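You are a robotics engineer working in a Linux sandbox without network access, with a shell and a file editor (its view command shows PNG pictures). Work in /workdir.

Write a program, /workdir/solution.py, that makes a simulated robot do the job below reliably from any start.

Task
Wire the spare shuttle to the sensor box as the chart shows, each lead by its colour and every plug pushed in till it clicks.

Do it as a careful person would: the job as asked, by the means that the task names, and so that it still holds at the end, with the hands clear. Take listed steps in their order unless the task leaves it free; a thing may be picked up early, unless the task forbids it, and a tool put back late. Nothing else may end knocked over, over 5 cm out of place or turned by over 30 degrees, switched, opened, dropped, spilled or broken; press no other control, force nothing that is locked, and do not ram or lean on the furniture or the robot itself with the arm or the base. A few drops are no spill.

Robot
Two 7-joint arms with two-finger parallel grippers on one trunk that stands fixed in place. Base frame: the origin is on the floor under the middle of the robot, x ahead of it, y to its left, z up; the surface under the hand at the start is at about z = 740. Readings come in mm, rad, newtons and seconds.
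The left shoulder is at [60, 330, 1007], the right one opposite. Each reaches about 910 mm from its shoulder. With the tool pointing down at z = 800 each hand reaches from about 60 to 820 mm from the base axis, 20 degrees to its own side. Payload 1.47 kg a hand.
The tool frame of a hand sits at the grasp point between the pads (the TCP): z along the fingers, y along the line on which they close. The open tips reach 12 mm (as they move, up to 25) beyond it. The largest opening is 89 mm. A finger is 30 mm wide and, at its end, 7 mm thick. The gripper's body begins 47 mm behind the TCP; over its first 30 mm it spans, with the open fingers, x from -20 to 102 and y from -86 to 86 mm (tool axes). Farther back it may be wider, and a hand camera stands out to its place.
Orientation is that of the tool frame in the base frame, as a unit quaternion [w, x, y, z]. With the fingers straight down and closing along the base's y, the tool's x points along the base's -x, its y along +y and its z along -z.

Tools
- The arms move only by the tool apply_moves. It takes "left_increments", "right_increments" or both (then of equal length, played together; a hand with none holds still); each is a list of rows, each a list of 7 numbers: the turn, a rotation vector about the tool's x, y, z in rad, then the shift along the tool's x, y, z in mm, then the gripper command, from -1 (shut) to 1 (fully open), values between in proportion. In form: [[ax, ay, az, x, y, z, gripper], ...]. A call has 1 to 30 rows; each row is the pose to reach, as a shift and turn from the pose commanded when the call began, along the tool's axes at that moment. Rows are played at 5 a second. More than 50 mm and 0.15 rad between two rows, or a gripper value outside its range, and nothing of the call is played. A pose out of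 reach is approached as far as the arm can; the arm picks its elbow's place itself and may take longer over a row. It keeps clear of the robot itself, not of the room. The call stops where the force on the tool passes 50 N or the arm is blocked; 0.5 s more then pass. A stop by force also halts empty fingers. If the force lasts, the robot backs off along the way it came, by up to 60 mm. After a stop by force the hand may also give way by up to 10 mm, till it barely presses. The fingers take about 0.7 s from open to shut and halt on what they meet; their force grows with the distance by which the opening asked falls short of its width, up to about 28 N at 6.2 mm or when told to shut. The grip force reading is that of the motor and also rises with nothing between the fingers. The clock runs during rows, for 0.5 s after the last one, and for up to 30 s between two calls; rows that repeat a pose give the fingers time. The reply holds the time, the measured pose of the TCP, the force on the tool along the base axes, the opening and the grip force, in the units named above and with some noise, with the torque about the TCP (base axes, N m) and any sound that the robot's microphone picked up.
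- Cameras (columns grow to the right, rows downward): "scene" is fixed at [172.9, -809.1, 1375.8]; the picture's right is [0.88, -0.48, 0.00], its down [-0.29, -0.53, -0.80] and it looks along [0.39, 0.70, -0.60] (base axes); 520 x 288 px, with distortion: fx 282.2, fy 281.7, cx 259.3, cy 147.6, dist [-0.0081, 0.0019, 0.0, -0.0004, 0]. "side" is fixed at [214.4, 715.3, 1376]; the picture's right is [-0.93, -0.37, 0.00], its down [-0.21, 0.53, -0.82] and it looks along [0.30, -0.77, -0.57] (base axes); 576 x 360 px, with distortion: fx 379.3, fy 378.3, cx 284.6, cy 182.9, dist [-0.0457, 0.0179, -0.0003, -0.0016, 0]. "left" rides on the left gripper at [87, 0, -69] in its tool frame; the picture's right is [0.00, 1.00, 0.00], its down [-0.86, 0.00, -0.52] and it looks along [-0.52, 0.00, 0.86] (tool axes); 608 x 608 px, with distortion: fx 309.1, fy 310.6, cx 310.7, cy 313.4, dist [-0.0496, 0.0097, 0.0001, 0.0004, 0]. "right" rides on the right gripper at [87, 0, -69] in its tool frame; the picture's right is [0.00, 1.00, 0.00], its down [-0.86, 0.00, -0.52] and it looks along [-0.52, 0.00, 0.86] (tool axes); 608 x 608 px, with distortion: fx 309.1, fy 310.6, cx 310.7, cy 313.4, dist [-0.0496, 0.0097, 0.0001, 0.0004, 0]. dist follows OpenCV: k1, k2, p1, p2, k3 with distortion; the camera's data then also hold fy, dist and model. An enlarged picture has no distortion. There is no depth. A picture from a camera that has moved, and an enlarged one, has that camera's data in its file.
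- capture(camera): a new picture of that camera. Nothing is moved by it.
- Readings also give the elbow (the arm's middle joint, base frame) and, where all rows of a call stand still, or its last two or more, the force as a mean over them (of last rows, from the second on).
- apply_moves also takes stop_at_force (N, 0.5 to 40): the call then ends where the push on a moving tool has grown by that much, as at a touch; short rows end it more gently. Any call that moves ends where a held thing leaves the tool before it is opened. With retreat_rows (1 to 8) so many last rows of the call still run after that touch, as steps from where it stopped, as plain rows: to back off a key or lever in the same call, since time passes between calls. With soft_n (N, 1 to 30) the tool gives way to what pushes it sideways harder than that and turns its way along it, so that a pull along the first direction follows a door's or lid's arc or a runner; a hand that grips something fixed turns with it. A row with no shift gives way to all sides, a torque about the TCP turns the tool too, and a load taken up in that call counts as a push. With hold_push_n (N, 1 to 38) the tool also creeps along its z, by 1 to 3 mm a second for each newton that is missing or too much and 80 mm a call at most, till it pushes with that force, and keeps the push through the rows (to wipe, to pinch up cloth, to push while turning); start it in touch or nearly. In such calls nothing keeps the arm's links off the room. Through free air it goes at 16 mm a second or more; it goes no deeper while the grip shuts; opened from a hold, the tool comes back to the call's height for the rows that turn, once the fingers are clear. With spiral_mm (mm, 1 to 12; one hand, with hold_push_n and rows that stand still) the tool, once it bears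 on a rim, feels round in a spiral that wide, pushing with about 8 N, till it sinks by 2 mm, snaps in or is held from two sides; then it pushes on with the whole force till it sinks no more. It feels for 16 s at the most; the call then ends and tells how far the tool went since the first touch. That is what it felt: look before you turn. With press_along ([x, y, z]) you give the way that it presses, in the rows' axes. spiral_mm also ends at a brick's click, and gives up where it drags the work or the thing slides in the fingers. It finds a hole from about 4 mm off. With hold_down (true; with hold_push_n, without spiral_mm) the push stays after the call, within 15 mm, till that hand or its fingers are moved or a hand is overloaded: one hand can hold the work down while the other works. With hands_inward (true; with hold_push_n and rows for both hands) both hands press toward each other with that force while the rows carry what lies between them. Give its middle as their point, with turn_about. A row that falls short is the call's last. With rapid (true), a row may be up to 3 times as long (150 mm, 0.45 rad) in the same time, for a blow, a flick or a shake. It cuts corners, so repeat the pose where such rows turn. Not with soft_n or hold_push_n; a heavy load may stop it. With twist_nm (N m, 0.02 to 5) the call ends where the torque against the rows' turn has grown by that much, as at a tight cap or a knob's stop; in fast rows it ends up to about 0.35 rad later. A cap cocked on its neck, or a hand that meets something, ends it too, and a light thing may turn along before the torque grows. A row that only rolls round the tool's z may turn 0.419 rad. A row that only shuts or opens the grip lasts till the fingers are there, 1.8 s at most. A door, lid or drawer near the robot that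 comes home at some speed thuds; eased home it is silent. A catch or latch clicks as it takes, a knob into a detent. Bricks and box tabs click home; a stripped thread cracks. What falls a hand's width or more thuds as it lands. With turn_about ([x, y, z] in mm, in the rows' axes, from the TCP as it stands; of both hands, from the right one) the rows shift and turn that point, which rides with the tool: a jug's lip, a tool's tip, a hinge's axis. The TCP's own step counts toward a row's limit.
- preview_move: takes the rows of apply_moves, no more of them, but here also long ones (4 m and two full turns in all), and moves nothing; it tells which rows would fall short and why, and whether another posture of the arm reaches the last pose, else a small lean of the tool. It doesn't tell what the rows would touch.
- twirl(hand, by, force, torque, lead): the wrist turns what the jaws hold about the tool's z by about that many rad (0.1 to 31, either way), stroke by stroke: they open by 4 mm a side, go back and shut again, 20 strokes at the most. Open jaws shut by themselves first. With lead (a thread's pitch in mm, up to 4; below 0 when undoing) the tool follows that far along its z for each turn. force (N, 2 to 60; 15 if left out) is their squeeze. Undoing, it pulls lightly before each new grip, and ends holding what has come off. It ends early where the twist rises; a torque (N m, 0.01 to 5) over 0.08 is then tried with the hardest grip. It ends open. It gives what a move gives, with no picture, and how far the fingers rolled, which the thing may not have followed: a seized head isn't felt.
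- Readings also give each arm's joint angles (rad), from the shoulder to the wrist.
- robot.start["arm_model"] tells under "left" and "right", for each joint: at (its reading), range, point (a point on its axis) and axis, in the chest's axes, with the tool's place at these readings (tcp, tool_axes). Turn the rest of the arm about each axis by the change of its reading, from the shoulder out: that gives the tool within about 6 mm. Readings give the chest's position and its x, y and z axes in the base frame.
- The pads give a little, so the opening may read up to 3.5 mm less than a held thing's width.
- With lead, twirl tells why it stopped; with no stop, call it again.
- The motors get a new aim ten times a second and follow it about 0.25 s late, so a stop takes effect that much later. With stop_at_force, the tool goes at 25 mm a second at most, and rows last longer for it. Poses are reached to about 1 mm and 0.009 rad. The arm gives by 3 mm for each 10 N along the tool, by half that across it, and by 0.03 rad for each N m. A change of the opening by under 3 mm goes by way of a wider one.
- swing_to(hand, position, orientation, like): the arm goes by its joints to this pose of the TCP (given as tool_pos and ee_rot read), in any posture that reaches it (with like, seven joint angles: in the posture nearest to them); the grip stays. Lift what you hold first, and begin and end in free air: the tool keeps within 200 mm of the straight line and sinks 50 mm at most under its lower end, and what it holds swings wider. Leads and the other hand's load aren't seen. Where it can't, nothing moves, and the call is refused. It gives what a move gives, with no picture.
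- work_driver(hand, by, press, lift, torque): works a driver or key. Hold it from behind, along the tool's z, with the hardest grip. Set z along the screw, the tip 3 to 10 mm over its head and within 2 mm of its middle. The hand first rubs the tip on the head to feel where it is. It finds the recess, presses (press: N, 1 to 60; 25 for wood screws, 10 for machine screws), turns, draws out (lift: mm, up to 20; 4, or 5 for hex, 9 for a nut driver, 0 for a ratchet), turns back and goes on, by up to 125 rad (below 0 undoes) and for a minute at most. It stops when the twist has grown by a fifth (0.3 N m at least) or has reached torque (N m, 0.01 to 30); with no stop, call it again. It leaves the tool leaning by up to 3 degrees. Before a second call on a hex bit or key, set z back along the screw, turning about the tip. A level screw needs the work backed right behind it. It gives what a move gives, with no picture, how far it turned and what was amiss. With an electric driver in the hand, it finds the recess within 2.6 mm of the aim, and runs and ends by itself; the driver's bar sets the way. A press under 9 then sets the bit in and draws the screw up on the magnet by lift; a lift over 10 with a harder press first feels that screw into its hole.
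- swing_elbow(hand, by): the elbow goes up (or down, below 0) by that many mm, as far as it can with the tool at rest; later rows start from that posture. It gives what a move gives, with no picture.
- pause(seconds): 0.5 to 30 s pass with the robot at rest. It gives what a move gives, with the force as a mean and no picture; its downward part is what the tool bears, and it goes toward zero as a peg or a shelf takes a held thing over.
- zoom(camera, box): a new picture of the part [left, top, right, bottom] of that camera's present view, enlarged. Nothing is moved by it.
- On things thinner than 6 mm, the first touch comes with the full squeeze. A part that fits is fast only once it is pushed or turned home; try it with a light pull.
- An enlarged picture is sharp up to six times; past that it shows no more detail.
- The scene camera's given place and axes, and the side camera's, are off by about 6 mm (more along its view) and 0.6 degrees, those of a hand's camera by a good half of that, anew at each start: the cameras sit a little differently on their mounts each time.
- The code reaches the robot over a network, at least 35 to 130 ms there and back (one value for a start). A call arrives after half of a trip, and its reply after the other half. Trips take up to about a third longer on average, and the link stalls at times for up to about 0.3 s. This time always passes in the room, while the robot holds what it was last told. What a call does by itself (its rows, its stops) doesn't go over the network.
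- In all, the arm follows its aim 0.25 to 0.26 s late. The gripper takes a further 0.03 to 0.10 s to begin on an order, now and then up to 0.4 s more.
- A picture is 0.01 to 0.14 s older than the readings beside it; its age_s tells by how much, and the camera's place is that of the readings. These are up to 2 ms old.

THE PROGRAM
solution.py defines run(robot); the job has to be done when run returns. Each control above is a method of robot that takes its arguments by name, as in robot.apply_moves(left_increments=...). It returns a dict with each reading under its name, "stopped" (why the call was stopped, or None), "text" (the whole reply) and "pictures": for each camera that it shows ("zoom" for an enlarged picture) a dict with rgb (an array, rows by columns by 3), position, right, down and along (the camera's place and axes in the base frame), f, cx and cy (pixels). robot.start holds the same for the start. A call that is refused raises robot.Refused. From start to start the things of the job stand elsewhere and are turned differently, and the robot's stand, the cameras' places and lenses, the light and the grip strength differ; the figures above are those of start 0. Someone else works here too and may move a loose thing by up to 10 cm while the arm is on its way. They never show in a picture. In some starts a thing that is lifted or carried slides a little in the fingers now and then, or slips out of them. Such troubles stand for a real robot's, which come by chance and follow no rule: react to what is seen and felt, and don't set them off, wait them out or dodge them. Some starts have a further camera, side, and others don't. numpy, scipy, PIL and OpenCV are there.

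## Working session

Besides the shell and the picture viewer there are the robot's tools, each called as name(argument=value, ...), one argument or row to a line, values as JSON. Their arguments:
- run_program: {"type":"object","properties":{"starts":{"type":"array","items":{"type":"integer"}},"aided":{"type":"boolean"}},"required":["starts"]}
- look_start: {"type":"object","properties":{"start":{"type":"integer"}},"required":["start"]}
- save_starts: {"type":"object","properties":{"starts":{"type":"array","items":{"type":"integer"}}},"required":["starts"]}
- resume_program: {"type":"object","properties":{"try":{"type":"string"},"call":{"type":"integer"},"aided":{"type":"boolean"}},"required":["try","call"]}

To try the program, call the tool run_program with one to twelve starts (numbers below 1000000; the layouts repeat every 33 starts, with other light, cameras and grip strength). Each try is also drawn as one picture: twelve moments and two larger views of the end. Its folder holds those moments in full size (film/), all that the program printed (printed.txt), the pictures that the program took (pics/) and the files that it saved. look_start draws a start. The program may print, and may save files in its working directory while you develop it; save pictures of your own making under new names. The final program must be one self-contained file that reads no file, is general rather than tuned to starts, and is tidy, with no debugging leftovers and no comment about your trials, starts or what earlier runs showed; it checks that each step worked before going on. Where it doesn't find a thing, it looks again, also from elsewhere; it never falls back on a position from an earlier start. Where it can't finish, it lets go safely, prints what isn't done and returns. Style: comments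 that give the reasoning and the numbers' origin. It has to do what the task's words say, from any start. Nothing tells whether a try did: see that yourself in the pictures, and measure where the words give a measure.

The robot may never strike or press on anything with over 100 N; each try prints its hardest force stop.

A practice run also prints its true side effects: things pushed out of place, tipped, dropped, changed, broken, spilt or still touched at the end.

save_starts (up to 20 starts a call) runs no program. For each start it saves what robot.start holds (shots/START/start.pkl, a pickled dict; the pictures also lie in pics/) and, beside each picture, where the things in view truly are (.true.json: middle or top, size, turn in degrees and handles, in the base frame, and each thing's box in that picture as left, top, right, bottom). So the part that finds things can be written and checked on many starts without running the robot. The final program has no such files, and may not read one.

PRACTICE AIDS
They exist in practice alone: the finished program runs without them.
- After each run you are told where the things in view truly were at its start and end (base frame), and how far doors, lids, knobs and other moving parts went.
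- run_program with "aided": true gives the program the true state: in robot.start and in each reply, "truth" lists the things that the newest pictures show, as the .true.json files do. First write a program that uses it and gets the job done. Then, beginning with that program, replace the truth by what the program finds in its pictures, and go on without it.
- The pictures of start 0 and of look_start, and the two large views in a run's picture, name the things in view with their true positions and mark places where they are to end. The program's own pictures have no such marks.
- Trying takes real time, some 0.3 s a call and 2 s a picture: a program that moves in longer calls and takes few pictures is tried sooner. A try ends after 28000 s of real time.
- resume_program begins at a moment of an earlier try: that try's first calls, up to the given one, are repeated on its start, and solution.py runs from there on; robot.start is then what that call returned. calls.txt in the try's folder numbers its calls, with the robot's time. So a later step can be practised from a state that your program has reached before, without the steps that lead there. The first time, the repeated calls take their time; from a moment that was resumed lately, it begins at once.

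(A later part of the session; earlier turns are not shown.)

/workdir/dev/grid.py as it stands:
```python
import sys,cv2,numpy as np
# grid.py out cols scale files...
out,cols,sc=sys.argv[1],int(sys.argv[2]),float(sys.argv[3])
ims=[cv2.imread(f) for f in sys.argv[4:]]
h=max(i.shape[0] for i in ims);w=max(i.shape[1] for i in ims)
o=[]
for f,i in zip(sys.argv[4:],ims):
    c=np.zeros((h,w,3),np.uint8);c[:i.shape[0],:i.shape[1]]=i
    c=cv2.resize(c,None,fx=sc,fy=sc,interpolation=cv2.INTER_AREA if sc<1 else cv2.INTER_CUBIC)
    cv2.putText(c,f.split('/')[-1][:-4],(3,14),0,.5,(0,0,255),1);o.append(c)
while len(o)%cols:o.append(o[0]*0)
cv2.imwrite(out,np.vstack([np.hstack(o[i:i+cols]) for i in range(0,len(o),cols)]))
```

```bash
cd /workdir && cat src/e_job.py
```

```text
# ---------------------------------------------------------------- the job

class Job:
    """The whole job and what is known of it so far."""

    def __init__(self, robot):
        self.robot = robot
        self.arms = {side: Arm(robot, side) for side in SIDES}
        self.bench, self.wiring, self.colour_of = None, {}, {}
        # The sockets that have clicked, and those of them that may be the source of an unexplained pop.
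        self.clicked, self.doubtful = set(), set()
        # Since the last click: the places of failed grips on a "plug" or a "cable", of "sightings" that a closer
        # look did not bear out and, under each colour, of the pulls on that lead.
        self.setbacks = defaultdict(list)

    def alone(self, arm):
        """An arm, with the other one parked."""
        for other in self.arms.values():
            if other is not arm:
                other.park()
        return arm

    def nearer_arm(self, pose):
        return self.arms["left" if pose.place[1] > 0 else "right"]

    # ---- looking

    def find_bench(self):
        """Find the row of sockets roughly from two high views, then exactly from six near ones of each hand."""
        for x, y, pitch in ((430, 220, 0.45), (360, 260, 0.4), (520, 200, 0.5)):
            for arm in self.arms.values():
                arm.travel(Pose(np.array([x, arm.sign * y, 1020.0]), 0, pitch))
                arm.move(opening=FULL_OPENING, rest=2)
            views = [(side, arm.look()) for side, arm in self.arms.items()]
            evidence, bench = find_row([view for _, view in views])
            DEBUG("row", evidence, bench.middle, bench.yaw)
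            if evidence < 3:  # a ring that shows well in a view gives about 0.4
                continue
            # Turning the camera about all three axes tells its mount's errors from the bench's place.
            for (side, arm), left in zip(self.arms.items(), (110, -170)):
                self.alone(arm)
                for distance, yaw, pitch, roll in ((280, 0.45, 0.55, 0), (280, -0.45, 0.55, 0), (250, 0, 0.65, 0.35),
                                                   (250, 0, 0.65, -0.35), (250, 0, 0.8, 0), (240, 0, 0.25, 0)):
                    pose = viewpoint(bench.point(left=left), distance, bench.yaw + yaw, pitch, roll)
                    if arm.kinematics.room([pose], Stance()) > LEAST_ROOM:
                        views += [(side, view) for view in self.look_from(arm, pose)]
                arm.park()
            for reach in (14, 3):  # the second fit looks for each ring only where the first puts it
                mounts, bench, trusted = adjust(views, bench, reach)
            DEBUG("bench", len(views), bench.middle, bench.yaw, trusted)
            if trusted:
                for side, arm in self.arms.items():
                    arm.mount = mounts[side]
                self.bench = bench
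                return
        raise Trouble("the row of sockets was not found")

    def find_chart(self):
        """The chart stands behind the box, its middle about 160 mm above the table."""
        for left, distance in ((0, 470), (120, 440), (-120, 440), (0, 520)):
            pose = viewpoint(self.bench.point(-170, left, TABLE_Z + 160), distance, self.bench.yaw, 1.0)
            arm = self.alone(self.nearer_arm(pose))
            for view in self.look_from(arm, pose):
                wiring = read_chart(view.rgb) or read_chart(arm.look([110, 40, 510, 440]).rgb)
                if wiring:
                    print("chart:", ", ".join(f"{colour} {port} - {name}" for colour, (port, name) in wiring.items()))
                    self.wiring = wiring
                    self.colour_of = {name: colour for colour, ends in wiring.items() for name in ends}
                    return
        raise Trouble("the chart could not be read")

    @staticmethod
    def look_from(arm, pose, stance=None):
        """The view from a pose, taken at rest, in a list; that is empty if the arm can't get there."""
        try:
            arm.travel(pose, stance)
        except Trouble as trouble:
            print(trouble)
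            return []
        arm.move(opening=FULL_OPENING, rest=2)
        return [arm.look()]

    def overview(self, before, shift):
        """Three maps from 390 mm above the table, which together show it along the whole bench."""
        left, right, middle = (Pose(self.bench.point(before, along + shift, TABLE_Z + 320), self.bench.yaw)
                               for along in (310, -345, -20))
        # The hand that has just worked is the lower one, and gets out of the other's way first.
        stops = sorted(zip(self.arms.values(), (left, right)), key=lambda stop: stop[0].place[2])
        stops.append((self.nearer_arm(middle), middle))
        views = [view for arm, pose in stops for view in self.look_from(arm, pose)]
        return [TableMap(view, self.bench, view.place + 70 * self.bench.inward, (220, 330)) for view in views]

    def survey(self):
        """See which sockets are filled and find all other plugs, from up to three sets of places."""
        tables, sightings, filled, plugs = [], [], None, []
        for before, shift in ((150, 0), (230, 130), (230, -130)):
            maps = self.overview(before, shift)
            if not maps:
                continue
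            tables += maps
            if filled is None:
                filled = self.check_sockets(maps)
            sightings += [plug for table in maps for colour in COLOURS for plug in table.plugs(colour)
                          if self.setbacks_at("sightings", plug.place, 12) < 2]
            plugs = []
            for colour, ends in self.wiring.items():
                surest = distinct([plug for plug in sightings if plug.colour == colour])
                plugs += [truest(plug, sightings) for plug in surest[:len({*ends} - {*filled})]]
            if len(plugs) + len(filled) == len(ALONG_ROW) and all(plug.score > 0.6 for plug in plugs):
                break
        if not tables:
            raise Trouble("no hand can get above the table")
        scene = Scene(plugs, filled)
        for name, colour in filled.items():
            if not {*self.wiring[colour]} <= {*filled}:
                guesses = [table.end_of_cable(colour, name) for table in tables]
                scene.follow(max(guesses, key=lambda plug: len(plug.cable)))
        DEBUG_SCENE(scene, tables[:3])
        return scene

    def check_sockets(self, tables):
        """{socket: colour} for the plugs that have clicked in and are still there."""
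        pops = sum(arm.pops for arm in self.arms.values())
        lost = set()
        for name in self.clicked:
            socket, inward = self.bench.socket(name), self.bench.inward
            table = min(tables, key=lambda table: table.sideways(socket))
            skin = plug_skin(table.view, socket + PIN_DEPTH * inward, inward, np.arange(24, 40, 0.5)) / table.white
            ring_shows = find_ring(table.view, socket, self.bench.yaw, 3)[1] > 0.6
            colour_lacks = colour_share(skin, self.colour_of[name]) < 0.5
            DEBUG_IF(ring_shows or colour_lacks, "NOTE socket", name, ring_shows, colour_lacks, pops)
            # A plug that comes out pops; without that, one sign alone may be a cable in the way.
            if (ring_shows and colour_lacks) or (pops and (ring_shows or colour_lacks)):
                lost.add(name)
        self.clicked -= lost
        if pops > len(lost):
            self.doubtful |= self.clicked
        for arm in self.arms.values():
            arm.pops = 0
        return {name: self.colour_of[name] for name in self.clicked}

    def look_down(self, arm, stance, grip):
        """A map from 220 mm above a grip. The camera is behind the hand, which goes as far ahead as it can."""
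        for ahead in (52, 25, 0):
            pose = Pose(level(grip.place + ahead * heading(grip.yaw + stance.turn), LOOK_Z), grip.yaw)
            if arm.kinematics.room([pose], stance) > LEAST_ROOM:
                for view in self.look_from(self.alone(arm), pose, stance):
                    return TableMap(view, self.bench, grip.place, (100, 100))
        raise Trouble(f"the {arm.side} hand can't get above {np.round(grip.place)}")

    # ---- choosing a hand

    def choose_hand(self, *poses):
        """The arm and stance that best come down to the first of some poses and get through them all, or None."""
        options = []
        for arm, stance in itertools.product(self.arms.values(), STANCES):
            if all(self.bench.admits(HAND_CAMERA, pose.place, pose.yaw + stance.turn)
                   for pose in poses if pose.place[2] < SOCKET_Z):
                room = arm.kinematics.room([*poses, Pose(level(poses[0].place, LOOK_Z), poses[0].yaw)], stance)
                # Room to the joints' limits counts most; then the nearer arm, the elbow out and the camera behind.
                own_side = arm.sign * np.mean([pose.place[1] for pose in poses])
                merit = room + 2e-4 * own_side - 0.05 * ELBOWS.index(stance.elbows) - 0.15 * stance.reversed
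                if room > LEAST_ROOM:
                    options.append((merit, arm, stance))
        return max(options, key=lambda option: option[0])[1:] if options else None

    def seat(self, name):
        """The hand's pose on a plug that is home."""
        return Pose(self.bench.point(TIP_AHEAD - PIN_DEPTH, ALONG_ROW[name], SOCKET_Z + 19), self.bench.yaw)

    # ---- handling

    def descend(self, arm, place, yaw, opening, lift):
        """Lower the open fingers astride a place until their tips are `lift` mm above the table.

        For a small lift they feel for the table. The legs get slower, and each is aimed anew."""
        arm.move(level(place, TOUCH_Z + 105), level(place, TOUCH_Z + 53), yaw=yaw, opening=opening)
        for height, step in ((25, 5), (17, 4), (lift if lift > 3 else -4, 3)):
            if arm.stopped or arm.move(level(place, TOUCH_Z + height), step=step, stop_at_force=5):
                break
        height = arm.place[2] - TOUCH_Z
        DEBUG("descend", height, arm.place[:2] - place, bool(arm.stopped))
        if height > max(lift, 4) + 2.5:
            raise Trouble(f"the fingers met something {height:.0f} mm above the table")
        if arm.stopped:
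            arm.move(arm.place + min(lift, 1.5) * UP)

    def let_go(self, arm, ease=0.0):
        """Open, shift by `ease` and draw the hand up, feeling whether a cable comes along."""
        arm.move(opening=PICK_OPENING + 2, rest=2)
        arm.move(arm.place + ease, level(arm.place + ease, LOOK_Z + 20), step=5, stop_at_force=GENTLE)
        # A taut cable clings to the fingers and rises with them. It drops off when the hand gives way to its pull,
        # which as a rule is towards the sockets, or else when the fingers close and their knuckles draw in.
        for attempt in range(4):
            if not arm.stopped:
                return
            high = arm.place[2] > CARRY_Z
            arm.move(opening=12 if high and attempt else None, rest=4)
            pull = level(arm.force, 0) + self.bench.inward
            goal = arm.place + (50 if high else 3) * pull / max(np.linalg.norm(pull), 1) - 8 * high * UP
            too_near = min(self.bench.before(arm.place), 65) - self.bench.before(goal)
            DEBUG("NOTE let_go stopped", arm.place, arm.force, goal, too_near)
            arm.move(goal - max(too_near, 0) * self.bench.inward, step=5, stop_at_force=GENTLE)
            arm.move(level(arm.place, LOOK_Z + 70), step=5, stop_at_force=GENTLE)

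    @staticmethod
    def held_tip(arm, colour, below, white):
        """The tip of the held plug in the tool's axes; trouble if the plug is gone or another lead is caught on it.

        `below` is how far under the TCP the plug lay, and `white` the table's shade in this camera."""
        if not 13 < arm.width < 16.5:
            raise Trouble(f"the fingers are {arm.width:.0f} mm apart, not 15 as on a plug")
        way, row = (1, 377) if arm.stance.reversed else (-1, 427)  # the picture's row in which the collar lies
        view = arm.look([245, row - 65, 375, row + 65])
        forward, tip = way * arm.axes[:, 0], arm.place + arm.axes @ [way * TIP_AHEAD, 0, below]
        # Between the fingers there is about two thirds of the light.
        skin = plug_skin(view, tip, forward, np.arange(12, 42, 0.5)) / (0.67 * white)
        caught = [other for other in HUES if other != colour and colour_share(skin, other) > 0.07]
        shift, contrast = collar_shift(view, tip, forward)
        DEBUG_HELD(view, "held", arm.width, shift, contrast, caught, way)
        if caught:
            raise Trouble(f"the {caught[0]} lead is caught on the {colour} plug")
        if contrast < 0.3 or abs(shift) > 9:
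            raise Trouble(f"the {colour} plug sits badly in the fingers")
        # The grip is true to about 2 mm along the plug. The rest of the shift is a plug that sits higher or lower,
        # as when it lay on a cable: it is nearer or farther along the line of sight.
        sight = tip + (shift - COLLAR_END) * forward + PLUG_RADIUS * UP - view.place
        excess = shift - 2.3 * np.tanh(shift / 3)
        return arm.axes.T @ (tip + shift * forward - excess * sight / (sight @ forward) - arm.place)

    def carry(self, arm, goal, yaw, height=CARRY_Z):
        """Up, across and down with something in the hand. If that is held back, the hand gives way again."""
        start = arm.place
        # Near the sockets the way up slants outward, so that a plug's tip clears them however it is turned.
        up = level(start, height) - np.clip(TIP_AHEAD + 12 - self.bench.before(start), 0, 20) * self.bench.inward
        stopped = arm.move(up, level(goal, height), goal, yaw=yaw, step=12, stop_at_force=GENTLE)
        DEBUG("carry", arm.place - goal, arm.width, bool(stopped), arm.heard)
        if stopped:
            back = start - arm.place
            arm.move(arm.place + back * 25 / max(np.linalg.norm(back), 25), step=5, stop_at_force=2 * GENTLE)
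            raise Trouble("the lead was held back or left the fingers on its way")

    def push_home(self, arm, force):
        """Push towards the sockets; the catch takes at about 13 N. Returns whether it clicked."""
        arm.move(arm.place + 22 * self.bench.inward, step=1.5, rest=2, stop_at_force=force)
        return "snap" in arm.heard

    def insert(self, arm, name, find_tip):
        """Push the held plug straight into a socket or, if that fails, feel for the hole."""
        socket, inward = self.bench.socket(name), self.bench.inward

        def offset():
            """The plug's tip, from the socket's mouth."""
            return arm.place + arm.axes @ tip - socket

        for search in (False, True):
            tip = find_tip()
            # The joints' play shifts the hand by up to 3 mm when it sets off in a new direction. Creeping up in
            # steps, each aimed anew from the readings, takes that up before the pin gets to the hole.
            for distance in (8, 5.5, 3.5, 2, 1.5):
                arm.move(socket - distance * inward - arm.axes @ tip, step=3, stop_at_force=6)
                if distance <= 2 and np.hypot(offset() @ self.bench.left, offset()[2]) < 0.6:
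                    break
            if search:
                arm.play([(np.zeros(3), arm.aim_axes)], rest=5, hold_push_n=18, spiral_mm=5,
                         press_along=[float(np.sign(tip[0])), 0, 0])
            clicked = "snap" in arm.heard if search else self.push_home(arm, 20)
            DEBUG("push", search, offset(), arm.heard)
            # A pin that is half way in but a little askew takes more.
            if not clicked and offset() @ inward > PIN_DEPTH / 2:
                clicked = self.push_home(arm, 32)
                DEBUG("push hard", offset(), arm.heard)
            if clicked and offset() @ inward > PIN_DEPTH / 2:
                return
            arm.move(arm.place - (offset() @ inward + 12) * inward, step=3, rest=2)
        raise Trouble(f"the plug did not click into {name}")

    def put_back(self, arm, place, yaw):
        """Lay the held plug down where it was taken from or, if the way there is barred, where the hand is."""
        try:
            self.carry(arm, place + 10 * UP, yaw)
        except Trouble as trouble:
            print(trouble)
        arm.move(level(arm.place, place[2]), step=4, stop_at_force=GENTLE)

    def setbacks_at(self, kind, place, distance):
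        """How often a thing of some kind has gone wrong near a place; the same is not tried there again."""
        return sum(np.linalg.norm(place[:2] - other[:2]) < distance for other in self.setbacks[kind])

    def plug_in(self, scene, plug, name, care):
        """Pick a plug up and push it into its socket; False, with nothing moved, if it can't be gripped there."""
        curled = plug.crossing() and care is not LAST_RESORT
        if curled or not plug.score or self.setbacks_at("plug", plug.place, 12):
            return False
        for yaw in unwound_yaws(scene, self.bench, plug, name):
            grip = Pose(level(plug.place, TOUCH_Z), yaw)
            hand = self.choose_hand(grip, self.seat(name))
            DEBUG("STEP", plug.colour, name, plug.place, np.degrees(yaw), plug.score, hand and (hand[0].side, round(hand[1].turn / np.pi), hand[1].elbows[0]), care.berth, care.cost)
            if hand:
                break
        else:
            return False
        arm, table = hand[0], self.look_down(*hand, grip)
        seen = next((new for new in table.plugs(plug.colour) if np.linalg.norm(new.place - plug.place) < 12), plug)
        body, yaw = seen.place, grip.yaw + wrap(seen.yaw - grip.yaw)
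        around = Surroundings(table, scene, plug, care)
        DEBUG("close", body, np.degrees(yaw), seen is not plug and seen.score, around.on_plug(body, yaw), around.beside_plug(around.foreign, body, yaw), around.beside_plug(around.tall, body, yaw))
        if around.on_plug(body, yaw) > care.stray or abs(yaw - grip.yaw) > 0.5:
            return False
        self.setbacks["sightings" if seen is plug else "plug"].append(plug.place)
        if seen is plug:
            raise Trouble(f"the {plug.colour} plug is no longer where it was seen")
        # With a cable right beside the plug the tips stay just above it; with another plug they give up 2 mm of play.
        lift = 4.5 if around.beside_plug(np.maximum(around.own, around.foreign), body, yaw) > SPECK else 1.5
        opening = PICK_OPENING - 4 if around.beside_plug(around.tall, body, yaw) > 0 else PICK_OPENING
        self.descend(arm, body - GRIP_BEHIND * heading(yaw)[:2], yaw, opening, lift)
        arm.move(opening=0, rest=2)
        origin = arm.place
        find_tip = partial(self.held_tip, arm, plug.colour, origin[2] - PLUG_Z, table.white)
        reach = tool_axes(self.bench.yaw + arm.stance.turn) @ find_tip()
        try:
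            self.carry(arm, self.bench.socket(name) - 12 * self.bench.inward - reach, self.bench.yaw)
            self.insert(arm, name, find_tip)
        except Trouble:
            if arm.width > 3:
                self.put_back(arm, origin, yaw)
            raise
        self.clicked.add(name)
        self.doubtful.discard(name)
        self.let_go(arm, -WIND_UP * self.bench.inward)
        return True

    def plan_pull(self, scene, plug, name, care):
        """The best (point of the cable, grip there, goal, hand) for pulling a plug into the open, or None."""
        around = Surroundings(plug.table, scene, plug, care)
        spots = plug.cable[:70]
        # The fingers need room, and the nearer they are to the plug, the surer it follows. Its boot ends at point 4.
        hindrance = ndimage.maximum_filter1d(around.on_cable(spots[:, :2], spots[:, 2]), 3)
        costs = np.where(hindrance < 10 * SPECK, 4 * np.tanh(hindrance / 30), np.inf) + np.arange(len(spots)) / 30
        # A plug that has rolled under its own cable has to go back the same way, else the cable keeps a twist.
        first = 4 if care is LAST_RESORT else 4 + plug.crossing()
        # A cable that is caught on another springs back after a short pull, so each further one is longer.
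        least = min(40 + 35 * len(self.setbacks[plug.colour]), 110)
        chosen, best, bound = [], None, care.cost
        for k in np.argsort(costs):
            fresh = not self.setbacks_at("cable", spots[k], 15)
            if k >= first and fresh and all(abs(k - other) > 2 for other in chosen):
                chosen.append(k)
        for k in (k for k in chosen if costs[k] < bound):
            grip = Pose(level(spots[k], TOUCH_Z), wrap(spots[k, 2]))
            for cost, place, yaw, body in pulls(scene, plug, name, around, k, least)[:24:2]:
                goal = Pose(level(place, TOUCH_Z + 6), grip.yaw + yaw - spots[k, 2])
                midway = Pose((grip.place + goal.place) / 2, (grip.yaw + goal.yaw) / 2)
                if costs[k] + cost > bound:
                    break
                hand = self.choose_hand(grip, midway, goal)
                if hand and self.choose_hand(Pose(level(body, TOUCH_Z), wrap(yaw)), self.seat(name)):
                    best, bound = (k, grip, goal, hand), costs[k] + cost
                    break
        DEBUG("plans", best and best[0], bound)
        return best

    def pull_clear(self, scene, plug, name, care):
        """Pull a plug by its cable to where it can be gripped; False, with nothing moved, if there is no way."""
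        while plan := self.plan_pull(scene, plug, name, care):
            k, grip, goal, (arm, stance) = plan
            DEBUG("pull", plug.colour, k, grip.place[:2], np.degrees(grip.yaw), goal.place[:2], np.degrees(goal.yaw), arm.side, round(stance.turn / np.pi))
            self.setbacks["cable"].append(grip.place)
            table = self.look_down(arm, stance, grip)
            # The closer look follows the cable anew and takes the freest spot within about 12 mm of the planned one.
            start = plug.cable[max(k - 6, 0)]
            run = table.trace(plug.colour, start[:2], start[2])[4:10]
            if not len(run):
                raise Trouble(f"the {plug.colour} cable is no longer where it was seen")
            around = Surroundings(table, scene, plug, care)
            hindrance = around.on_cable(run[:, :2], run[:, 2])
            best = np.argmin(hindrance + 0.2 * gap(run[:, :2], grip.place[None, :2]))
            DEBUG("cable", run[best], hindrance)
            if hindrance[best] > 3 * SPECK:
                continue
            place, yaw = run[best, :2], grip.yaw + wrap(run[best, 2] - grip.yaw)
            self.descend(arm, place, yaw, around.opening_for_cable(place, yaw), 0.7)
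            arm.move(opening=0, rest=2)
            DEBUG("cable width", arm.width, around.opening_for_cable(place, yaw))
            if not 0.8 < arm.width < 11:  # from the 5 mm cable in pads that give, to the boot
                raise Trouble(f"the fingers are {arm.width:.0f} mm apart, not on the {plug.colour} cable")
            self.setbacks[plug.colour].append(grip.place)
            self.carry(arm, goal.place, goal.yaw, TOUCH_Z + 17)  # the tips pass over a lying plug
            self.let_go(arm)
            return True
        return False

    def press_again(self, name):
        """Grip a plug in its socket and push it, in case it was the one that popped."""
        seat = self.seat(name)
        hand = self.choose_hand(seat)
        if not hand:
            raise Trouble(f"no hand reaches {name}")
        arm, stance = hand
        self.alone(arm).travel(Pose(level(seat.place, LOOK_Z), seat.yaw), stance)
        arm.move(level(seat.place, CARRY_Z), opening=PICK_OPENING)
        if arm.move(seat.place, step=4, stop_at_force=GENTLE):
            raise Trouble(f"the fingers met something at {name}")
        arm.move(opening=0, rest=2)
        if arm.width < 8:
            self.clicked.discard(name)
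            raise Trouble(f"there is no plug in {name}")
        self.push_home(arm, 20)
        DEBUG("NOTE pressed", name, arm.place - seat.place, arm.heard)
        self.let_go(arm, -WIND_UP * self.bench.inward)

    def step(self, scene, cares):
        """Do the most promising thing; False if there is none."""
        order = lead_order(scene, self.bench, self.wiring)
        for colour, care in [*itertools.product(order, cares), *itertools.product(order, [LAST_RESORT])]:
            for plug, name in end_order(scene, self.bench, colour, self.wiring[colour]):
                if self.plug_in(scene, plug, name, care) or self.pull_clear(scene, plug, name, care):
                    return True
        return False

    def wire(self):
        """Ten steps would do if nothing were in the way; it gives up after twenty in a row without a click."""
        most, fruitless = 0, 0
        while fruitless < 20:
            scene = self.survey()
            fruitless += 1
            if len(scene.filled) > most:
                most, fruitless = len(scene.filled), 0
                self.setbacks.clear()
            try:
                if len(scene.filled) < len(ALONG_ROW):
                    if not self.step(scene, (CHOOSY, LENIENT) if fruitless < 3 else (LENIENT,)):
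                        self.setbacks.clear()
                        raise Trouble("no loose plug can be got at")
                elif not self.doubtful:
                    return
                while len(self.clicked) == len(ALONG_ROW) and self.doubtful:
                    self.press_again(self.doubtful.pop())
            except (Trouble, self.robot.Refused) as trouble:
                print(f"{trouble}; looking again")
                DEBUG("TROUBLE", trouble)
                self.hands_off()
        raise Trouble("nothing more could be done")

    def hands_off(self):
        """Let go with any hand that is still down at its work."""
        for arm in self.arms.values():
            if arm.opening < FULL_OPENING and arm.place[2] < LOOK_Z:
                self.let_go(arm)

    def work(self):
        self.find_bench()
        self.find_chart()
        self.wire()


def run(robot):
    job = Job(robot)
    # However the work ends, the hands let go and get clear.
    for part in (job.work, job.hands_off, *(arm.park for arm in job.arms.values())):
        try:
            part()
        except (Trouble, robot.Refused) as trouble:
            print(trouble)
    missing = [name for name in ALONG_ROW if name not in job.clicked]
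    if missing:
        print("not done: no plug in " + ", ".join(missing))
    elif job.doubtful:
        print("not done: a plug may have come loose in " + ", ".join(sorted(job.doubtful)))
    else:
        print("all ten plugs are in")
```

```bash
cd /workdir && diff -u dev/src_031/d_plan.py src/d_plan.py; diff -u dev/src_031/e_job.py src/e_job.py; diff -u dev/src_031/c_see.py src/c_see.py; diff -u dev/src_031/a_geom.py src/a_geom.py
```

```text
--- dev/src_031/d_plan.py	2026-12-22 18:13:02.497963483 +0000
+++ src/d_plan.py	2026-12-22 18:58:06.759705543 +0000
@@ -22,33 +22,37 @@
             return
         plug = self.loose(guess.colour)[0]
         near, far = plug.cable, guess.cable
+        # The two traces join where they are nearest and head the same way, which at a crossing only one branch does.
+        far = far[np.argmin(gap(far[:, :2], near[-1:, :2]) + 30 * np.abs(wrap(far[:, 2] - near[-1, 2]))):]
         hidden = int(np.linalg.norm(far[0, :2] - near[-1, :2]) / 4)  # in the steps of a trace
-        if hidden < 25 and 4 * (len(near) + hidden + len(far)) < CABLE_LENGTH:
+        if hidden < 25 and 4 * (len(near) + hidden + len(far)) < MAPPED_LENGTH + 20:
             far = far + [0, 0, near[-1, 2] + wrap(far[0, 2] - near[-1, 2]) - far[0, 2]]
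             plug.cable = np.vstack([near[:-1], np.linspace(near[-1], far[0], hidden, endpoint=False), far])
 
 
 @dataclass
 class Care:
-    """How choosy a step is: the berth given to tall things, the hindrance put up with and the dearest pull."""
-    berth: float
-    stray: float
-    cost: float
+    """How choosy a step is."""
+    berth: float  # how far off tall things have to be
+    stray: float  # the hindrance on a plug that is put up with
+    cost: float  # that of the dearest pull
+    neighbours: float = 1.0  # how much other cables on the table count against a grip on a cable
 
 
 # At first the fingers have to be clear of everything. Failing that, tall things need only be beyond their inner
-# edges and a cable may lie across the plug's pin or tail. Last, any pull will do that keeps off the fixtures.
-CHOOSY, LENIENT, LAST_RESORT = Care(24, SPECK, 2), Care(16, 3 * SPECK, 4), Care(16, 3 * SPECK, 9)
+# edges and a cable may lie across the plug's pin or tail. Last, any pull will do that keeps off the fixtures, even
+# with a second cable in the fingers: a wired one springs back afterwards, and so the two get apart.
+CHOOSY, LENIENT, LAST_RESORT = Care(24, SPECK, 2), Care(16, 3 * SPECK, 4), Care(16, 3 * SPECK, 9, 0.1)
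 
 
 class Surroundings:
     """What is in the way of the fingers near one lead, on one map.
 
     The fingers are 30 mm wide and, when open for a plug, stand from 12 to 19 mm on either side of it.
-    Things that are `tall` (plugs, cables off the table) have to be `berth` mm off, or they could get caught."""
+    Things that are `tall` (plugs, cables off the table) could get caught on them."""
 
-    def __init__(self, table, scene, plug, berth):
-        self.table, self.bench, self.berth = table, table.bench, berth
+    def __init__(self, table, scene, plug, care):
+        self.table, self.bench, self.care = table, table.bench, care
         self.own, self.foreign = table.layers[plug.colour], table.foreign(plug.colour)
         self.tall, self.wired = np.zeros_like(self.own), np.zeros_like(self.own)
         for name, colour in scene.filled.items():
@@ -75,7 +79,7 @@
     def on_plug(self, place, yaw):
         """How much (mm2) hinders a grip on a plug with its body here. A cable across its tail would come along."""
         return (self.area(self.foreign, place, yaw, (-45, -11, 0, 2), (-11, 18, 0, 5), (18, 29, 0, 2))
-                + self.area(self.tall, place, yaw, (-20, 21, 0, self.berth), (21, 38, 0, 7))
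+                + self.area(self.tall, place, yaw, (-20, 21, 0, self.care.berth), (21, 38, 0, 7))
                 + 100 * ~self.bench.admits(HAND_BODY, place, yaw))
 
     def beside_plug(self, layer, place, yaw):
@@ -84,12 +88,20 @@
 
     def on_cable(self, place, yaw):
         """How much (mm2) hinders a grip on the cable here; it has to show all along the fingers."""
+        berth = self.care.berth
         unseen = self.area(1 - self.own, place, yaw, (-12, 12, 0, 1))
-        return (np.maximum(unseen - 15, 0) + self.area(self.foreign, place, yaw, (-18, 18, 0, self.berth - 6))
-                + self.area(self.own, place, yaw, (-18, 18, 8, self.berth - 4))
-                + self.area(self.tall, place, yaw, (-20, 24, 0, self.berth))
+        others = self.area(self.foreign, place, yaw, (-18, 18, 0, berth - 6))
+        return (np.maximum(unseen - 15, 0) + self.care.neighbours * others
+                + self.area(self.own, place, yaw, (-18, 18, 8, berth - 4))
+                + self.area(self.tall, place, yaw, (-20, 24, 0, berth))
                 + 100 * ~self.bench.admits(HAND_BODY, place, yaw))
 
+    def opening_for_cable(self, place, yaw):
+        """The opening at which the 7 mm thick finger tips best find bare table on either side of a cable."""
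+        things = np.max([self.own, self.foreign, self.tall], axis=0)
+        return min((18, 12, 26, 34), key=lambda opening: max(
+            self.area(things, place, yaw, (-15, 15, opening / 2, opening / 2 + 7)), SPECK))
+
 
 def gap(points, line):
     """The distance from each of some points to the nearest of a line's."""
@@ -167,7 +179,7 @@
     def drawback(k):
         plug, other = plugs[k], plugs[1 - k]
         spread = (ALONG_ROW[sockets[k]] - bench.along(other.place)) * (2 * k - 1)
-        hindered = Surroundings(plug.table, scene, plug, CHOOSY.berth).on_plug(plug.place, plug.yaw) > SPECK
+        hindered = Surroundings(plug.table, scene, plug, CHOOSY).on_plug(plug.place, plug.yaw) > SPECK
         # The other end stays easiest to pick if the two are left about as far apart as the cable likes to lie.
         return (abs(spread - 200) / 200 + 1.5 * ramp(spread, 125, 60) + 0.5 * hindered
                 + cover(bench, sockets[k], sockets[1 - k], other))
--- dev/src_031/e_job.py	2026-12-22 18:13:02.497991963 +0000
+++ src/e_job.py	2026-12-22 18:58:06.765411757 +0000
@@ -291,7 +291,8 @@
 
     def plug_in(self, scene, plug, name, care):
         """Pick a plug up and push it into its socket; False, with nothing moved, if it can't be gripped there."""
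-        if not plug.score or self.setbacks_at("plug", plug.place, 12):
+        curled = plug.crossing() and care is not LAST_RESORT
+        if curled or not plug.score or self.setbacks_at("plug", plug.place, 12):
             return False
         for yaw in unwound_yaws(scene, self.bench, plug, name):
             grip = Pose(level(plug.place, TOUCH_Z), yaw)
@@ -304,7 +305,7 @@
         arm, table = hand[0], self.look_down(*hand, grip)
         seen = next((new for new in table.plugs(plug.colour) if np.linalg.norm(new.place - plug.place) < 12), plug)
         body, yaw = seen.place, grip.yaw + wrap(seen.yaw - grip.yaw)
-        around = Surroundings(table, scene, plug, care.berth)
+        around = Surroundings(table, scene, plug, care)
         DEBUG("close", body, np.degrees(yaw), seen is not plug and seen.score, around.on_plug(body, yaw), around.beside_plug(around.foreign, body, yaw), around.beside_plug(around.tall, body, yaw))
         if around.on_plug(body, yaw) > care.stray or abs(yaw - grip.yaw) > 0.5:
             return False
@@ -333,16 +334,19 @@
 
     def plan_pull(self, scene, plug, name, care):
         """The best (point of the cable, grip there, goal, hand) for pulling a plug into the open, or None."""
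-        around = Surroundings(plug.table, scene, plug, care.berth)
+        around = Surroundings(plug.table, scene, plug, care)
         spots = plug.cable[:70]
         # The fingers need room, and the nearer they are to the plug, the surer it follows. Its boot ends at point 4.
-        costs = 4 * ndimage.maximum_filter1d(np.tanh(around.on_cable(spots[:, :2], spots[:, 2]) / 30), 3)
-        costs += np.arange(len(spots)) / 30
+        hindrance = ndimage.maximum_filter1d(around.on_cable(spots[:, :2], spots[:, 2]), 3)
+        costs = np.where(hindrance < 10 * SPECK, 4 * np.tanh(hindrance / 30), np.inf) + np.arange(len(spots)) / 30
+        # A plug that has rolled under its own cable has to go back the same way, else the cable keeps a twist.
+        first = 4 if care is LAST_RESORT else 4 + plug.crossing()
         # A cable that is caught on another springs back after a short pull, so each further one is longer.
         least = min(40 + 35 * len(self.setbacks[plug.colour]), 110)
         chosen, best, bound = [], None, care.cost
         for k in np.argsort(costs):
-            if k >= 4 and all(abs(k - other) > 2 for other in chosen) and not self.setbacks_at("cable", spots[k], 15):
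+            fresh = not self.setbacks_at("cable", spots[k], 15)
+            if k >= first and fresh and all(abs(k - other) > 2 for other in chosen):
                 chosen.append(k)
         for k in (k for k in chosen if costs[k] < bound):
             grip = Pose(level(spots[k], TOUCH_Z), wrap(spots[k, 2]))
@@ -370,14 +374,16 @@
             run = table.trace(plug.colour, start[:2], start[2])[4:10]
             if not len(run):
                 raise Trouble(f"the {plug.colour} cable is no longer where it was seen")
-            hindrance = Surroundings(table, scene, plug, care.berth).on_cable(run[:, :2], run[:, 2])
+            around = Surroundings(table, scene, plug, care)
+            hindrance = around.on_cable(run[:, :2], run[:, 2])
             best = np.argmin(hindrance + 0.2 * gap(run[:, :2], grip.place[None, :2]))
             DEBUG("cable", run[best], hindrance)
             if hindrance[best] > 3 * SPECK:
                 continue
-            self.descend(arm, run[best, :2], grip.yaw + wrap(run[best, 2] - grip.yaw), 18, 0.7)
+            place, yaw = run[best, :2], grip.yaw + wrap(run[best, 2] - grip.yaw)
+            self.descend(arm, place, yaw, around.opening_for_cable(place, yaw), 0.7)
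             arm.move(opening=0, rest=2)
-            DEBUG("cable width", arm.width)
+            DEBUG("cable width", arm.width, around.opening_for_cable(place, yaw))
             if not 0.8 < arm.width < 11:  # from the 5 mm cable in pads that give, to the boot
                 raise Trouble(f"the fingers are {arm.width:.0f} mm apart, not on the {plug.colour} cable")
             self.setbacks[plug.colour].append(grip.place)
--- dev/src_031/c_see.py	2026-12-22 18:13:02.497695252 +0000
+++ src/c_see.py	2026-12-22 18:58:06.757115791 +0000
@@ -29,6 +29,11 @@
         """Points along the middle of the plug and of its cable."""
         return np.vstack([self.points(rectangle(-16, 30, 0, 0, cell=4)), self.cable[:, :2]])
 
+    def crossing(self):
+        """The first point at which the cable meets a part of itself 100 mm or more further on; 0 if there is none."""
+        apart = np.linalg.norm(self.cable[:, None, :2] - self.cable[None, :, :2], axis=-1)
+        return min(np.nonzero(np.triu(apart < 4, 25))[0] + 1, default=0)
+
 
 def distinct(plugs):
     """Of several sightings of one plug, keep the surest. Two plugs can't be nearer than their width of 15 mm."""
@@ -59,7 +64,7 @@
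         self.view, self.bench, self.low = view, bench, np.asarray(centre[:2]) - reach
         sides = [np.arange(2 * half) for half in reach]
         self.points = self.low + lattice(*sides).reshape(len(sides[0]), -1, 2)
-        grid = np.dstack([self.points, np.full(self.points.shape[:2], PLUG_Z - 2)])
+        grid = np.dstack([self.points, np.full(self.points.shape[:2], MAP_Z)])
         inside = ((view.sample(grid, view.clear_part()) > 0.99) & (bench.clearance(self.points) > 6)
                   & (bench.before(self.points) < TABLE_DEPTH))
         # Most of what is seen is the grey table, which gives the picture's white.
@@ -123,18 +128,21 @@
 
     def end_of_cable(self, colour, socket):
         """A guess at a plug that doesn't show: it lies where the cable from its lead's other plug is last seen."""
-        run = self.trace(colour, self.bench.point(50, ALONG_ROW[socket])[:2], self.bench.yaw)[::-1] + [0, 0, np.pi]
+        # The seated plug's boot is off the table: the map shows it where the line of sight goes on to.
+        boot, eye = self.bench.point(42, ALONG_ROW[socket]), self.view.place
+        start = eye + (boot - eye) * (eye[2] - MAP_Z) / (eye[2] - SOCKET_Z)
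+        run = self.trace(colour, start[:2], self.bench.yaw, MAPPED_LENGTH)[::-1] + [0, 0, np.pi]
         return Plug(colour, run[0, :2] + 20 * heading(run[0, 2])[:2], wrap(run[0, 2]), 0.0, self, run)
 
-    def trace(self, colour, place, yaw):
+    def trace(self, colour, place, yaw, length=CABLE_LENGTH - 20):
         """Follow a cable back from a place, in 4 mm steps, as rows of x, y and the heading towards its plug."""
         own = self.layers[colour]
         # 1 where the colour shows, -1 on bare table, 0 where it could be hidden.
         evidence = own - (1 - own) * (1 - self.foreign(colour)) * self.seen
         turns = np.radians(np.arange(-30, 31, 3))
         probe = rectangle(-14, -2, 0, 1, cell=1)
-        run = [place]
-        while 4 * len(run) < CABLE_LENGTH - 20 and self.at(self.seen, place[None])[0] > 0.5:
+        run, unseen = [place], 0
+        while 4 * len(run) < length and unseen < 12:  # it may cut a fixture's corner, which isn't mapped
             # The cable is stiff: where it is hidden, it goes straight on.
             scores = self.at(evidence, placed(probe, place, yaw + turns)).mean(-1) - 0.6 * turns ** 2
             if scores.max() < -0.4:
@@ -142,7 +150,9 @@
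             yaw += turns[scores.argmax()]
             place = place - 4 * heading(yaw)[:2]
             run.append(place)
+            unseen = 0 if self.at(self.seen, place[None])[0] > 0.5 else unseen + 1
+        run = run[:len(run) - unseen]
         if len(run) < 2:
-            return np.array([[*place, yaw]])
+            return np.array([[*run[0], yaw]])
         dx, dy = ndimage.uniform_filter1d(-np.gradient(run, axis=0), 5, axis=0, mode="nearest").T
         return np.c_[run, np.unwrap(np.arctan2(dy, dx))]
--- dev/src_031/a_geom.py	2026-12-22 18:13:02.498046583 +0000
+++ src/a_geom.py	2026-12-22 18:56:32.951295873 +0000
@@ -46,7 +46,9 @@
 # The leads' make, measured likewise. From the tip: the pin, a bright collar, 22 mm of coloured body, a boot.
 PIN_DEPTH, COLLAR_END, PLUG_RADIUS = 11.5, 20.0, 7.5
 PLUG_Z = TABLE_Z + 7.7
+MAP_Z = PLUG_Z - 2  # maps are drawn at a height between a lying plug's and a cable's
 CABLE_LENGTH, BEND_RADIUS = 450.0, 60.0
+MAPPED_LENGTH = 1.15 * CABLE_LENGTH  # from a socket: what is off the table looks longer on a map
 ALOFT = 150.0  # so far from its socket a wired cable is still off the table
 HUES = {  # hue and its tolerance in degrees, saturation
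     "yellow": (50, 16, 0.76), "orange": (14, 20, 0.74), "green": (137, 40, 0.54), "blue": (221, 35, 0.63)}
```

```bash
cd /workdir && grep -v "harms\|close\|STEP\|plans None\|TROUBLE" runs/033_start19/log.txt | head -60 | cut -c1-220; cat runs/033_start19/printed.txt | head -30; cat dev/res.py; cat mk.sh mkfinal.sh
```

```text
[385 t628] NOTE stop call stopped (left hand): the held thing left the tool; the commanded pose is now the measured one
[385 t629] PRINT the left arm was stopped on its way: stopped (left hand): the held thing left the tool; the commanded pose is now the measured one
[391 t636] SCENE ['1', '2', '3', '5', 'END SENSOR', 'HOME SENSOR', 'PART SENSOR', 'VALVE BACK', 'VALVE OUT'] [('bla', 0.83)] 1
[401 t646] PRINT no loose plug can be got at; looking again
[410 t658] SCENE ['1', '2', '3', '5', 'END SENSOR', 'HOME SENSOR', 'PART SENSOR', 'VALVE BACK', 'VALVE OUT'] [('bla', 0.82)] 1
[420 t667] plans 24 8.68
[420 t667] pull black 24 [529.4  47.1] -40.83 [456.9 -48.1] 15.14 right 0
[423 t670] cable [528.3  66.4  -0.3] [316.6 303.1 319.2 318.  308.5 303.6]
[423 t670] PRINT no loose plug can be got at; looking again
[432 t682] SCENE ['1', '2', '3', '5', 'END SENSOR', 'HOME SENSOR', 'PART SENSOR', 'VALVE BACK', 'VALVE OUT'] [('bla', 0.81)] 1
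[442 t692] PRINT no loose plug can be got at; looking again
[451 t702] SCENE ['1', '2', '3', '5', 'END SENSOR', 'HOME SENSOR', 'PART SENSOR', 'VALVE BACK', 'VALVE OUT'] [('bla', 0.81)] 1
[458 t710] PRINT no loose plug can be got at; looking again
[467 t721] SCENE ['1', '2', '3', '5', 'END SENSOR', 'HOME SENSOR', 'PART SENSOR', 'VALVE BACK', 'VALVE OUT'] [('bla', 0.8)] 1
[474 t729] PRINT no loose plug can be got at; looking again
[483 t740] SCENE ['1', '2', '3', '5', 'END SENSOR', 'HOME SENSOR', 'PART SENSOR', 'VALVE BACK', 'VALVE OUT'] [('bla', 0.81)] 1
[490 t748] PRINT no loose plug can be got at; looking again
[499 t759] SCENE ['1', '2', '3', '5', 'END SENSOR', 'HOME SENSOR', 'PART SENSOR', 'VALVE BACK', 'VALVE OUT'] [('bla', 0.82)] 1
[506 t766] PRINT no loose plug can be got at; looking again
[515 t777] SCENE ['1', '2', '3', '5', 'END SENSOR', 'HOME SENSOR', 'PART SENSOR', 'VALVE BACK', 'VALVE OUT'] [('bla', 0.84)] 1
[522 t785] PRINT no loose plug can be got at; looking again
[531 t796] SCENE ['1', '2', '3', '5', 'END SENSOR', 'HOME SENSOR', 'PART SENSOR', 'VALVE BACK', 'VALVE OUT'] [('bla', 0.79)] 1
[538 t804] PRINT no loose plug can be got at; looking again
[547 t815] SCENE ['1', '2', '3', '5', 'END SENSOR', 'HOME SENSOR', 'PART SENSOR', 'VALVE BACK', 'VALVE OUT'] [('bla', 0.79)] 1
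[554 t822] PRINT no loose plug can be got at; looking again
[563 t833] SCENE ['1', '2', '3', '5', 'END SENSOR', 'HOME SENSOR', 'PART SENSOR', 'VALVE BACK', 'VALVE OUT'] [('bla', 0.82)] 1
[570 t841] PRINT no loose plug can be got at; looking again
[579 t852] SCENE ['1', '2', '3', '5', 'END SENSOR', 'HOME SENSOR', 'PART SENSOR', 'VALVE BACK', 'VALVE OUT'] [('bla', 0.81)] 1
[586 t860] PRINT no loose plug can be got at; looking again
[595 t872] SCENE ['1', '2', '3', '5', 'END SENSOR', 'HOME SENSOR', 'PART SENSOR', 'VALVE BACK', 'VALVE OUT'] [('bla', 0.83)] 1
[602 t880] plans 24 8.73
[602 t880] pull black 24 [528.9  47.6] -41.13 [456.7 -47.8] 14.99 right 0
[605 t883] cable [528.   65.6  -0.4] [301.5 296.9 325.5 321.4 313.6 304.7]
[605 t883] PRINT no loose plug can be got at; looking again
[614 t894] SCENE ['1', '2', '3', '5', 'END SENSOR', 'HOME SENSOR', 'PART SENSOR', 'VALVE BACK', 'VALVE OUT'] [('bla', 0.8)] 1
[621 t901] plans 24 8.78
[621 t901] pull black 24 [529.   47.2] -41.43 [456.8 -48.2] 15.36 right 0
[624 t905] cable [527.2  64.8  -0.2] [297.3 294.1 294.1 325.9 329.5 319.2]
[624 t905] PRINT no loose plug can be got at; looking again
[633 t916] SCENE ['1', '2', '3', '5', 'END SENSOR', 'HOME SENSOR', 'PART SENSOR', 'VALVE BACK', 'VALVE OUT'] [('bla', 0.82)] 1
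[640 t924] PRINT no loose plug can be got at; looking again
[649 t935] SCENE ['1', '2', '3', '5', 'END SENSOR', 'HOME SENSOR', 'PART SENSOR', 'VALVE BACK', 'VALVE OUT'] [('bla', 0.81)] 1
[656 t942] plans 24 8.77
[656 t942] pull black 24 [529.5  46.6] -41.13 [456.7 -48.3] 15.16 right 0
[659 t946] cable [528.2  66.8  -0.2] [320.8 317.2 330.5 349.6 382.9 392. ]
[659 t946] PRINT no loose plug can be got at; looking again
[668 t957] SCENE ['1', '2', '3', '5', 'END SENSOR', 'HOME SENSOR', 'PART SENSOR', 'VALVE BACK', 'VALVE OUT'] [('bla', 0.82)] 1
[675 t965] PRINT no loose plug can be got at; looking again
[684 t977] SCENE ['1', '2', '3', '5', 'END SENSOR', 'HOME SENSOR', 'PART SENSOR', 'VALVE BACK', 'VALVE OUT'] [('bla', 0.83)] 1
[691 t985] plans 24 8.72
[691 t985] pull black 24 [529.4  47.2] -40.83 [456.8 -47.9] 15.08 right 0
[694 t988] cable [532.   65.1  -0.2] [307.1 310.2 325.5 344.3 377.3 392.7]
[694 t988] PRINT no loose plug can be got at; looking again
[703 t999] SCENE ['1', '2', '3', '5', 'END SENSOR', 'HOME SENSOR', 'PART SENSOR', 'VALVE BACK', 'VALVE OUT'] [('bla', 0.83)] 1
[710 t1007] PRINT no loose plug can be got at; looking again
[719 t1018] SCENE ['1', '2', '3', '5', 'END SENSOR', 'HOME SENSOR', 'PART SENSOR', 'VALVE BACK', 'VALVE OUT'] [('bla', 0.81)] 1
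[726 t1025] plans 24 8.77
[726 t1025] pull black 24 [529.2  47.2] -40.83 [456.4 -47.8] 14.98 right 0
[729 t1028] cable [531.6  63.9  -0.1] [293.9 294.3 296.2 325.3 325.4 322.2]
[729 t1028] PRINT no loose plug can be got at; looking again
9 in
"""res.py RUN_startS CALL [extra.py]: append a resuming run() to solution.py"""
import sys,pickle,base64,re,numpy as np
d,call=sys.argv[1],int(sys.argv[2]); s=int(d.split('start')[-1])
st=pickle.load(open(f'/workdir/shots/{s%33}/start.pkl','rb'))
mounts,(mid,yaw)=pickle.load(open(f'/workdir/runs/{d}/cal.pkl','rb'))
filled=[]
for l in open(f'/workdir/runs/{d}/log.txt'):
    m=re.match(r"\[(\d+) t\d+\] SCENE (\[.*?\])",l)
    if m:
        filled=eval(m[2])
        if int(m[1])>=call: break
model={k:st[k] for k in ('arm_model','chest axes','chest position')}
blob=base64.b64encode(pickle.dumps((model,{k:list(map(float,v)) for k,v in mounts.items()},list(map(float,mid)),float(yaw),filled))).decode()
code=f'''
import base64
def resumed(robot):
    model, mounts, mid, yaw, filled = pickle.loads(base64.b64decode("{blob}"))
    for k, v in model.items(): robot.start.setdefault(k, v)
    job = Job(robot); _N[0] = {call}
    for side, arm in job.arms.items(): arm.mount = np.array(mounts[side]); arm.opening = min(arm.width, 89)
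    job.bench = Bench(np.array(mid), yaw); job.clicked = set(filled)
    job.wiring = dict(yellow=("1", "HOME SENSOR"), blue=("2", "VALVE OUT"), orange=("3", "PART SENSOR"), black=("4", "VALVE BACK"), green=("5", "END SENSOR"))
    job.colour_of = {{n: c for c, e in job.wiring.items() for n in e}}
    return job
def run(robot):
    job = resumed(robot)
    try: job.wire()
    except Trouble as t: print(t)
    job.hands_off(); builtins.print(len(job.clicked), "in")
'''
if len(sys.argv)>3: code+=open(sys.argv[3]).read()
open('/workdir/solution.py','a').write(code)
cd /workdir; cat src/*.py dev/hooks.py > solution.py; python3 -m pyflakes solution.py 2>/dev/null | head; python3 -m py_compile solution.py
cd /workdir; cat src/*.py | grep -v -E '^\s*DEBUG|# DEV$' > solution.py; python3 -m py_compile solution.py
awk 'length > 120 {print FILENAME": "FNR": "length}' solution.py; grep -n -i -E 'debug|# DEV' solution.py; wc -l solution.py
```

```bash
cd /workdir && ls runs/033_start19/pics | head -30; python3 dev/grid.py /tmp/g.png 1 1.0 runs/033_start19/map05.jpg; cat dev/off.py; cat dev/t1.py
```

```text
435_right.json
435_right.png
438_right.json
438_right.png
442_right.json
442_right.png
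445_right.json
445_right.png
448_right.json
448_right.png
451_right.json
451_right.png
455_left.json
455_left.png
458_right.json
458_right.png
462_right.json
462_right.png
465_right.json
465_right.png
468_right.json
468_right.png
471_right.json
471_right.png
474_right.json
474_right.png
477_left.json
477_left.png
480_right.json
480_right.png
"""offline scene: off(run, filled, first picture number, count)"""
import sys,glob,json,pickle,os,re,types,numpy as np,cv2
np.set_printoptions(precision=1, suppress=True, linewidth=200)
def load():
    m=types.ModuleType('m'); sys.modules['m']=m
    exec(''.join(open(f).read() for f in sorted(glob.glob('/workdir/src/*.py'))),m.__dict__)
    m.DEBUG=lambda *a:print(' dbg',*a); m.DEBUG_IF=m.DEBUG_SCENE=m.DEBUG_HELD=lambda *a:None
    return m
def views(m,run):
    mounts,(mid,yaw)=pickle.load(open(f'/workdir/runs/{run}/cal.pkl','rb')); out=[]
    for j in sorted(glob.glob(f'/workdir/runs/{run}/pics/*_[lr]*.json'),key=lambda j:int(os.path.basename(j).split('_')[0])):
        d=json.load(open(j)); side=j.split('_')[-1][:-5]
        if d['position'][2]>1100 and d['along'][2]<-0.8: d['rgb']=cv2.imread(j[:-5]+'.png')[...,::-1].copy(); out.append((os.path.basename(j),m.View(d,mounts[side])))
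    return m.Bench(mid,yaw),out
def job(m,run,triple,filled):
    bench,vs=views(m,run); s=int(run.split('start')[-1])
    robot=types.SimpleNamespace(start=pickle.load(open(f'/workdir/shots/{s%33}/start.pkl','rb')))
    J=m.Job(robot); J.bench=bench
    J.wiring=dict(yellow=("1","HOME SENSOR"),blue=("2","VALVE OUT"),orange=("3","PART SENSOR"),black=("4","VALVE BACK"),green=("5","END SENSOR"))
    J.colour_of={n:c for c,e in J.wiring.items() for n in e}; J.clicked=set(filled)
    pick=vs[triple:triple+3 or None]; print([n for n,_ in pick])
    maps=[m.TableMap(v,bench,v.place+70*bench.inward,(220,330)) for _,v in pick]
    it=iter([maps,[],[]]); J.overview=lambda *a:next(it)
    return J,J.survey(),maps
from off import *
m=load(); J,scene,maps=job(m,'032_start26',-3,set(m.ALONG_ROW)-{'END SENSOR'})
p=scene.plugs[0]; print(p.place,len(p.cable),p.cable[-1],maps.index(p.table))
for t in maps:
    g=t.end_of_cable('green','5'); print(len(g.cable),g.cable[0],g.cable[-1])
for care in (m.CHOOSY,m.LENIENT,m.LAST_RESORT):
    r=J.plan_pull(scene,p,'END SENSOR',care); print(r and r[:3])
for i in (3,9,15):
  J,scene,maps=job(m,'031_start86',i,{'1'})
  for c,n in (('yellow','1'),('yellow','HOME SENSOR'),('orange','3'),('green','5')):
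    for t in maps:
        g=t.end_of_cable(c,n)
        if len(g.cable)>5: print(c,n,len(g.cable),g.cable[0],g.cable[-1],[q.place for q in t.plugs(c)])
```

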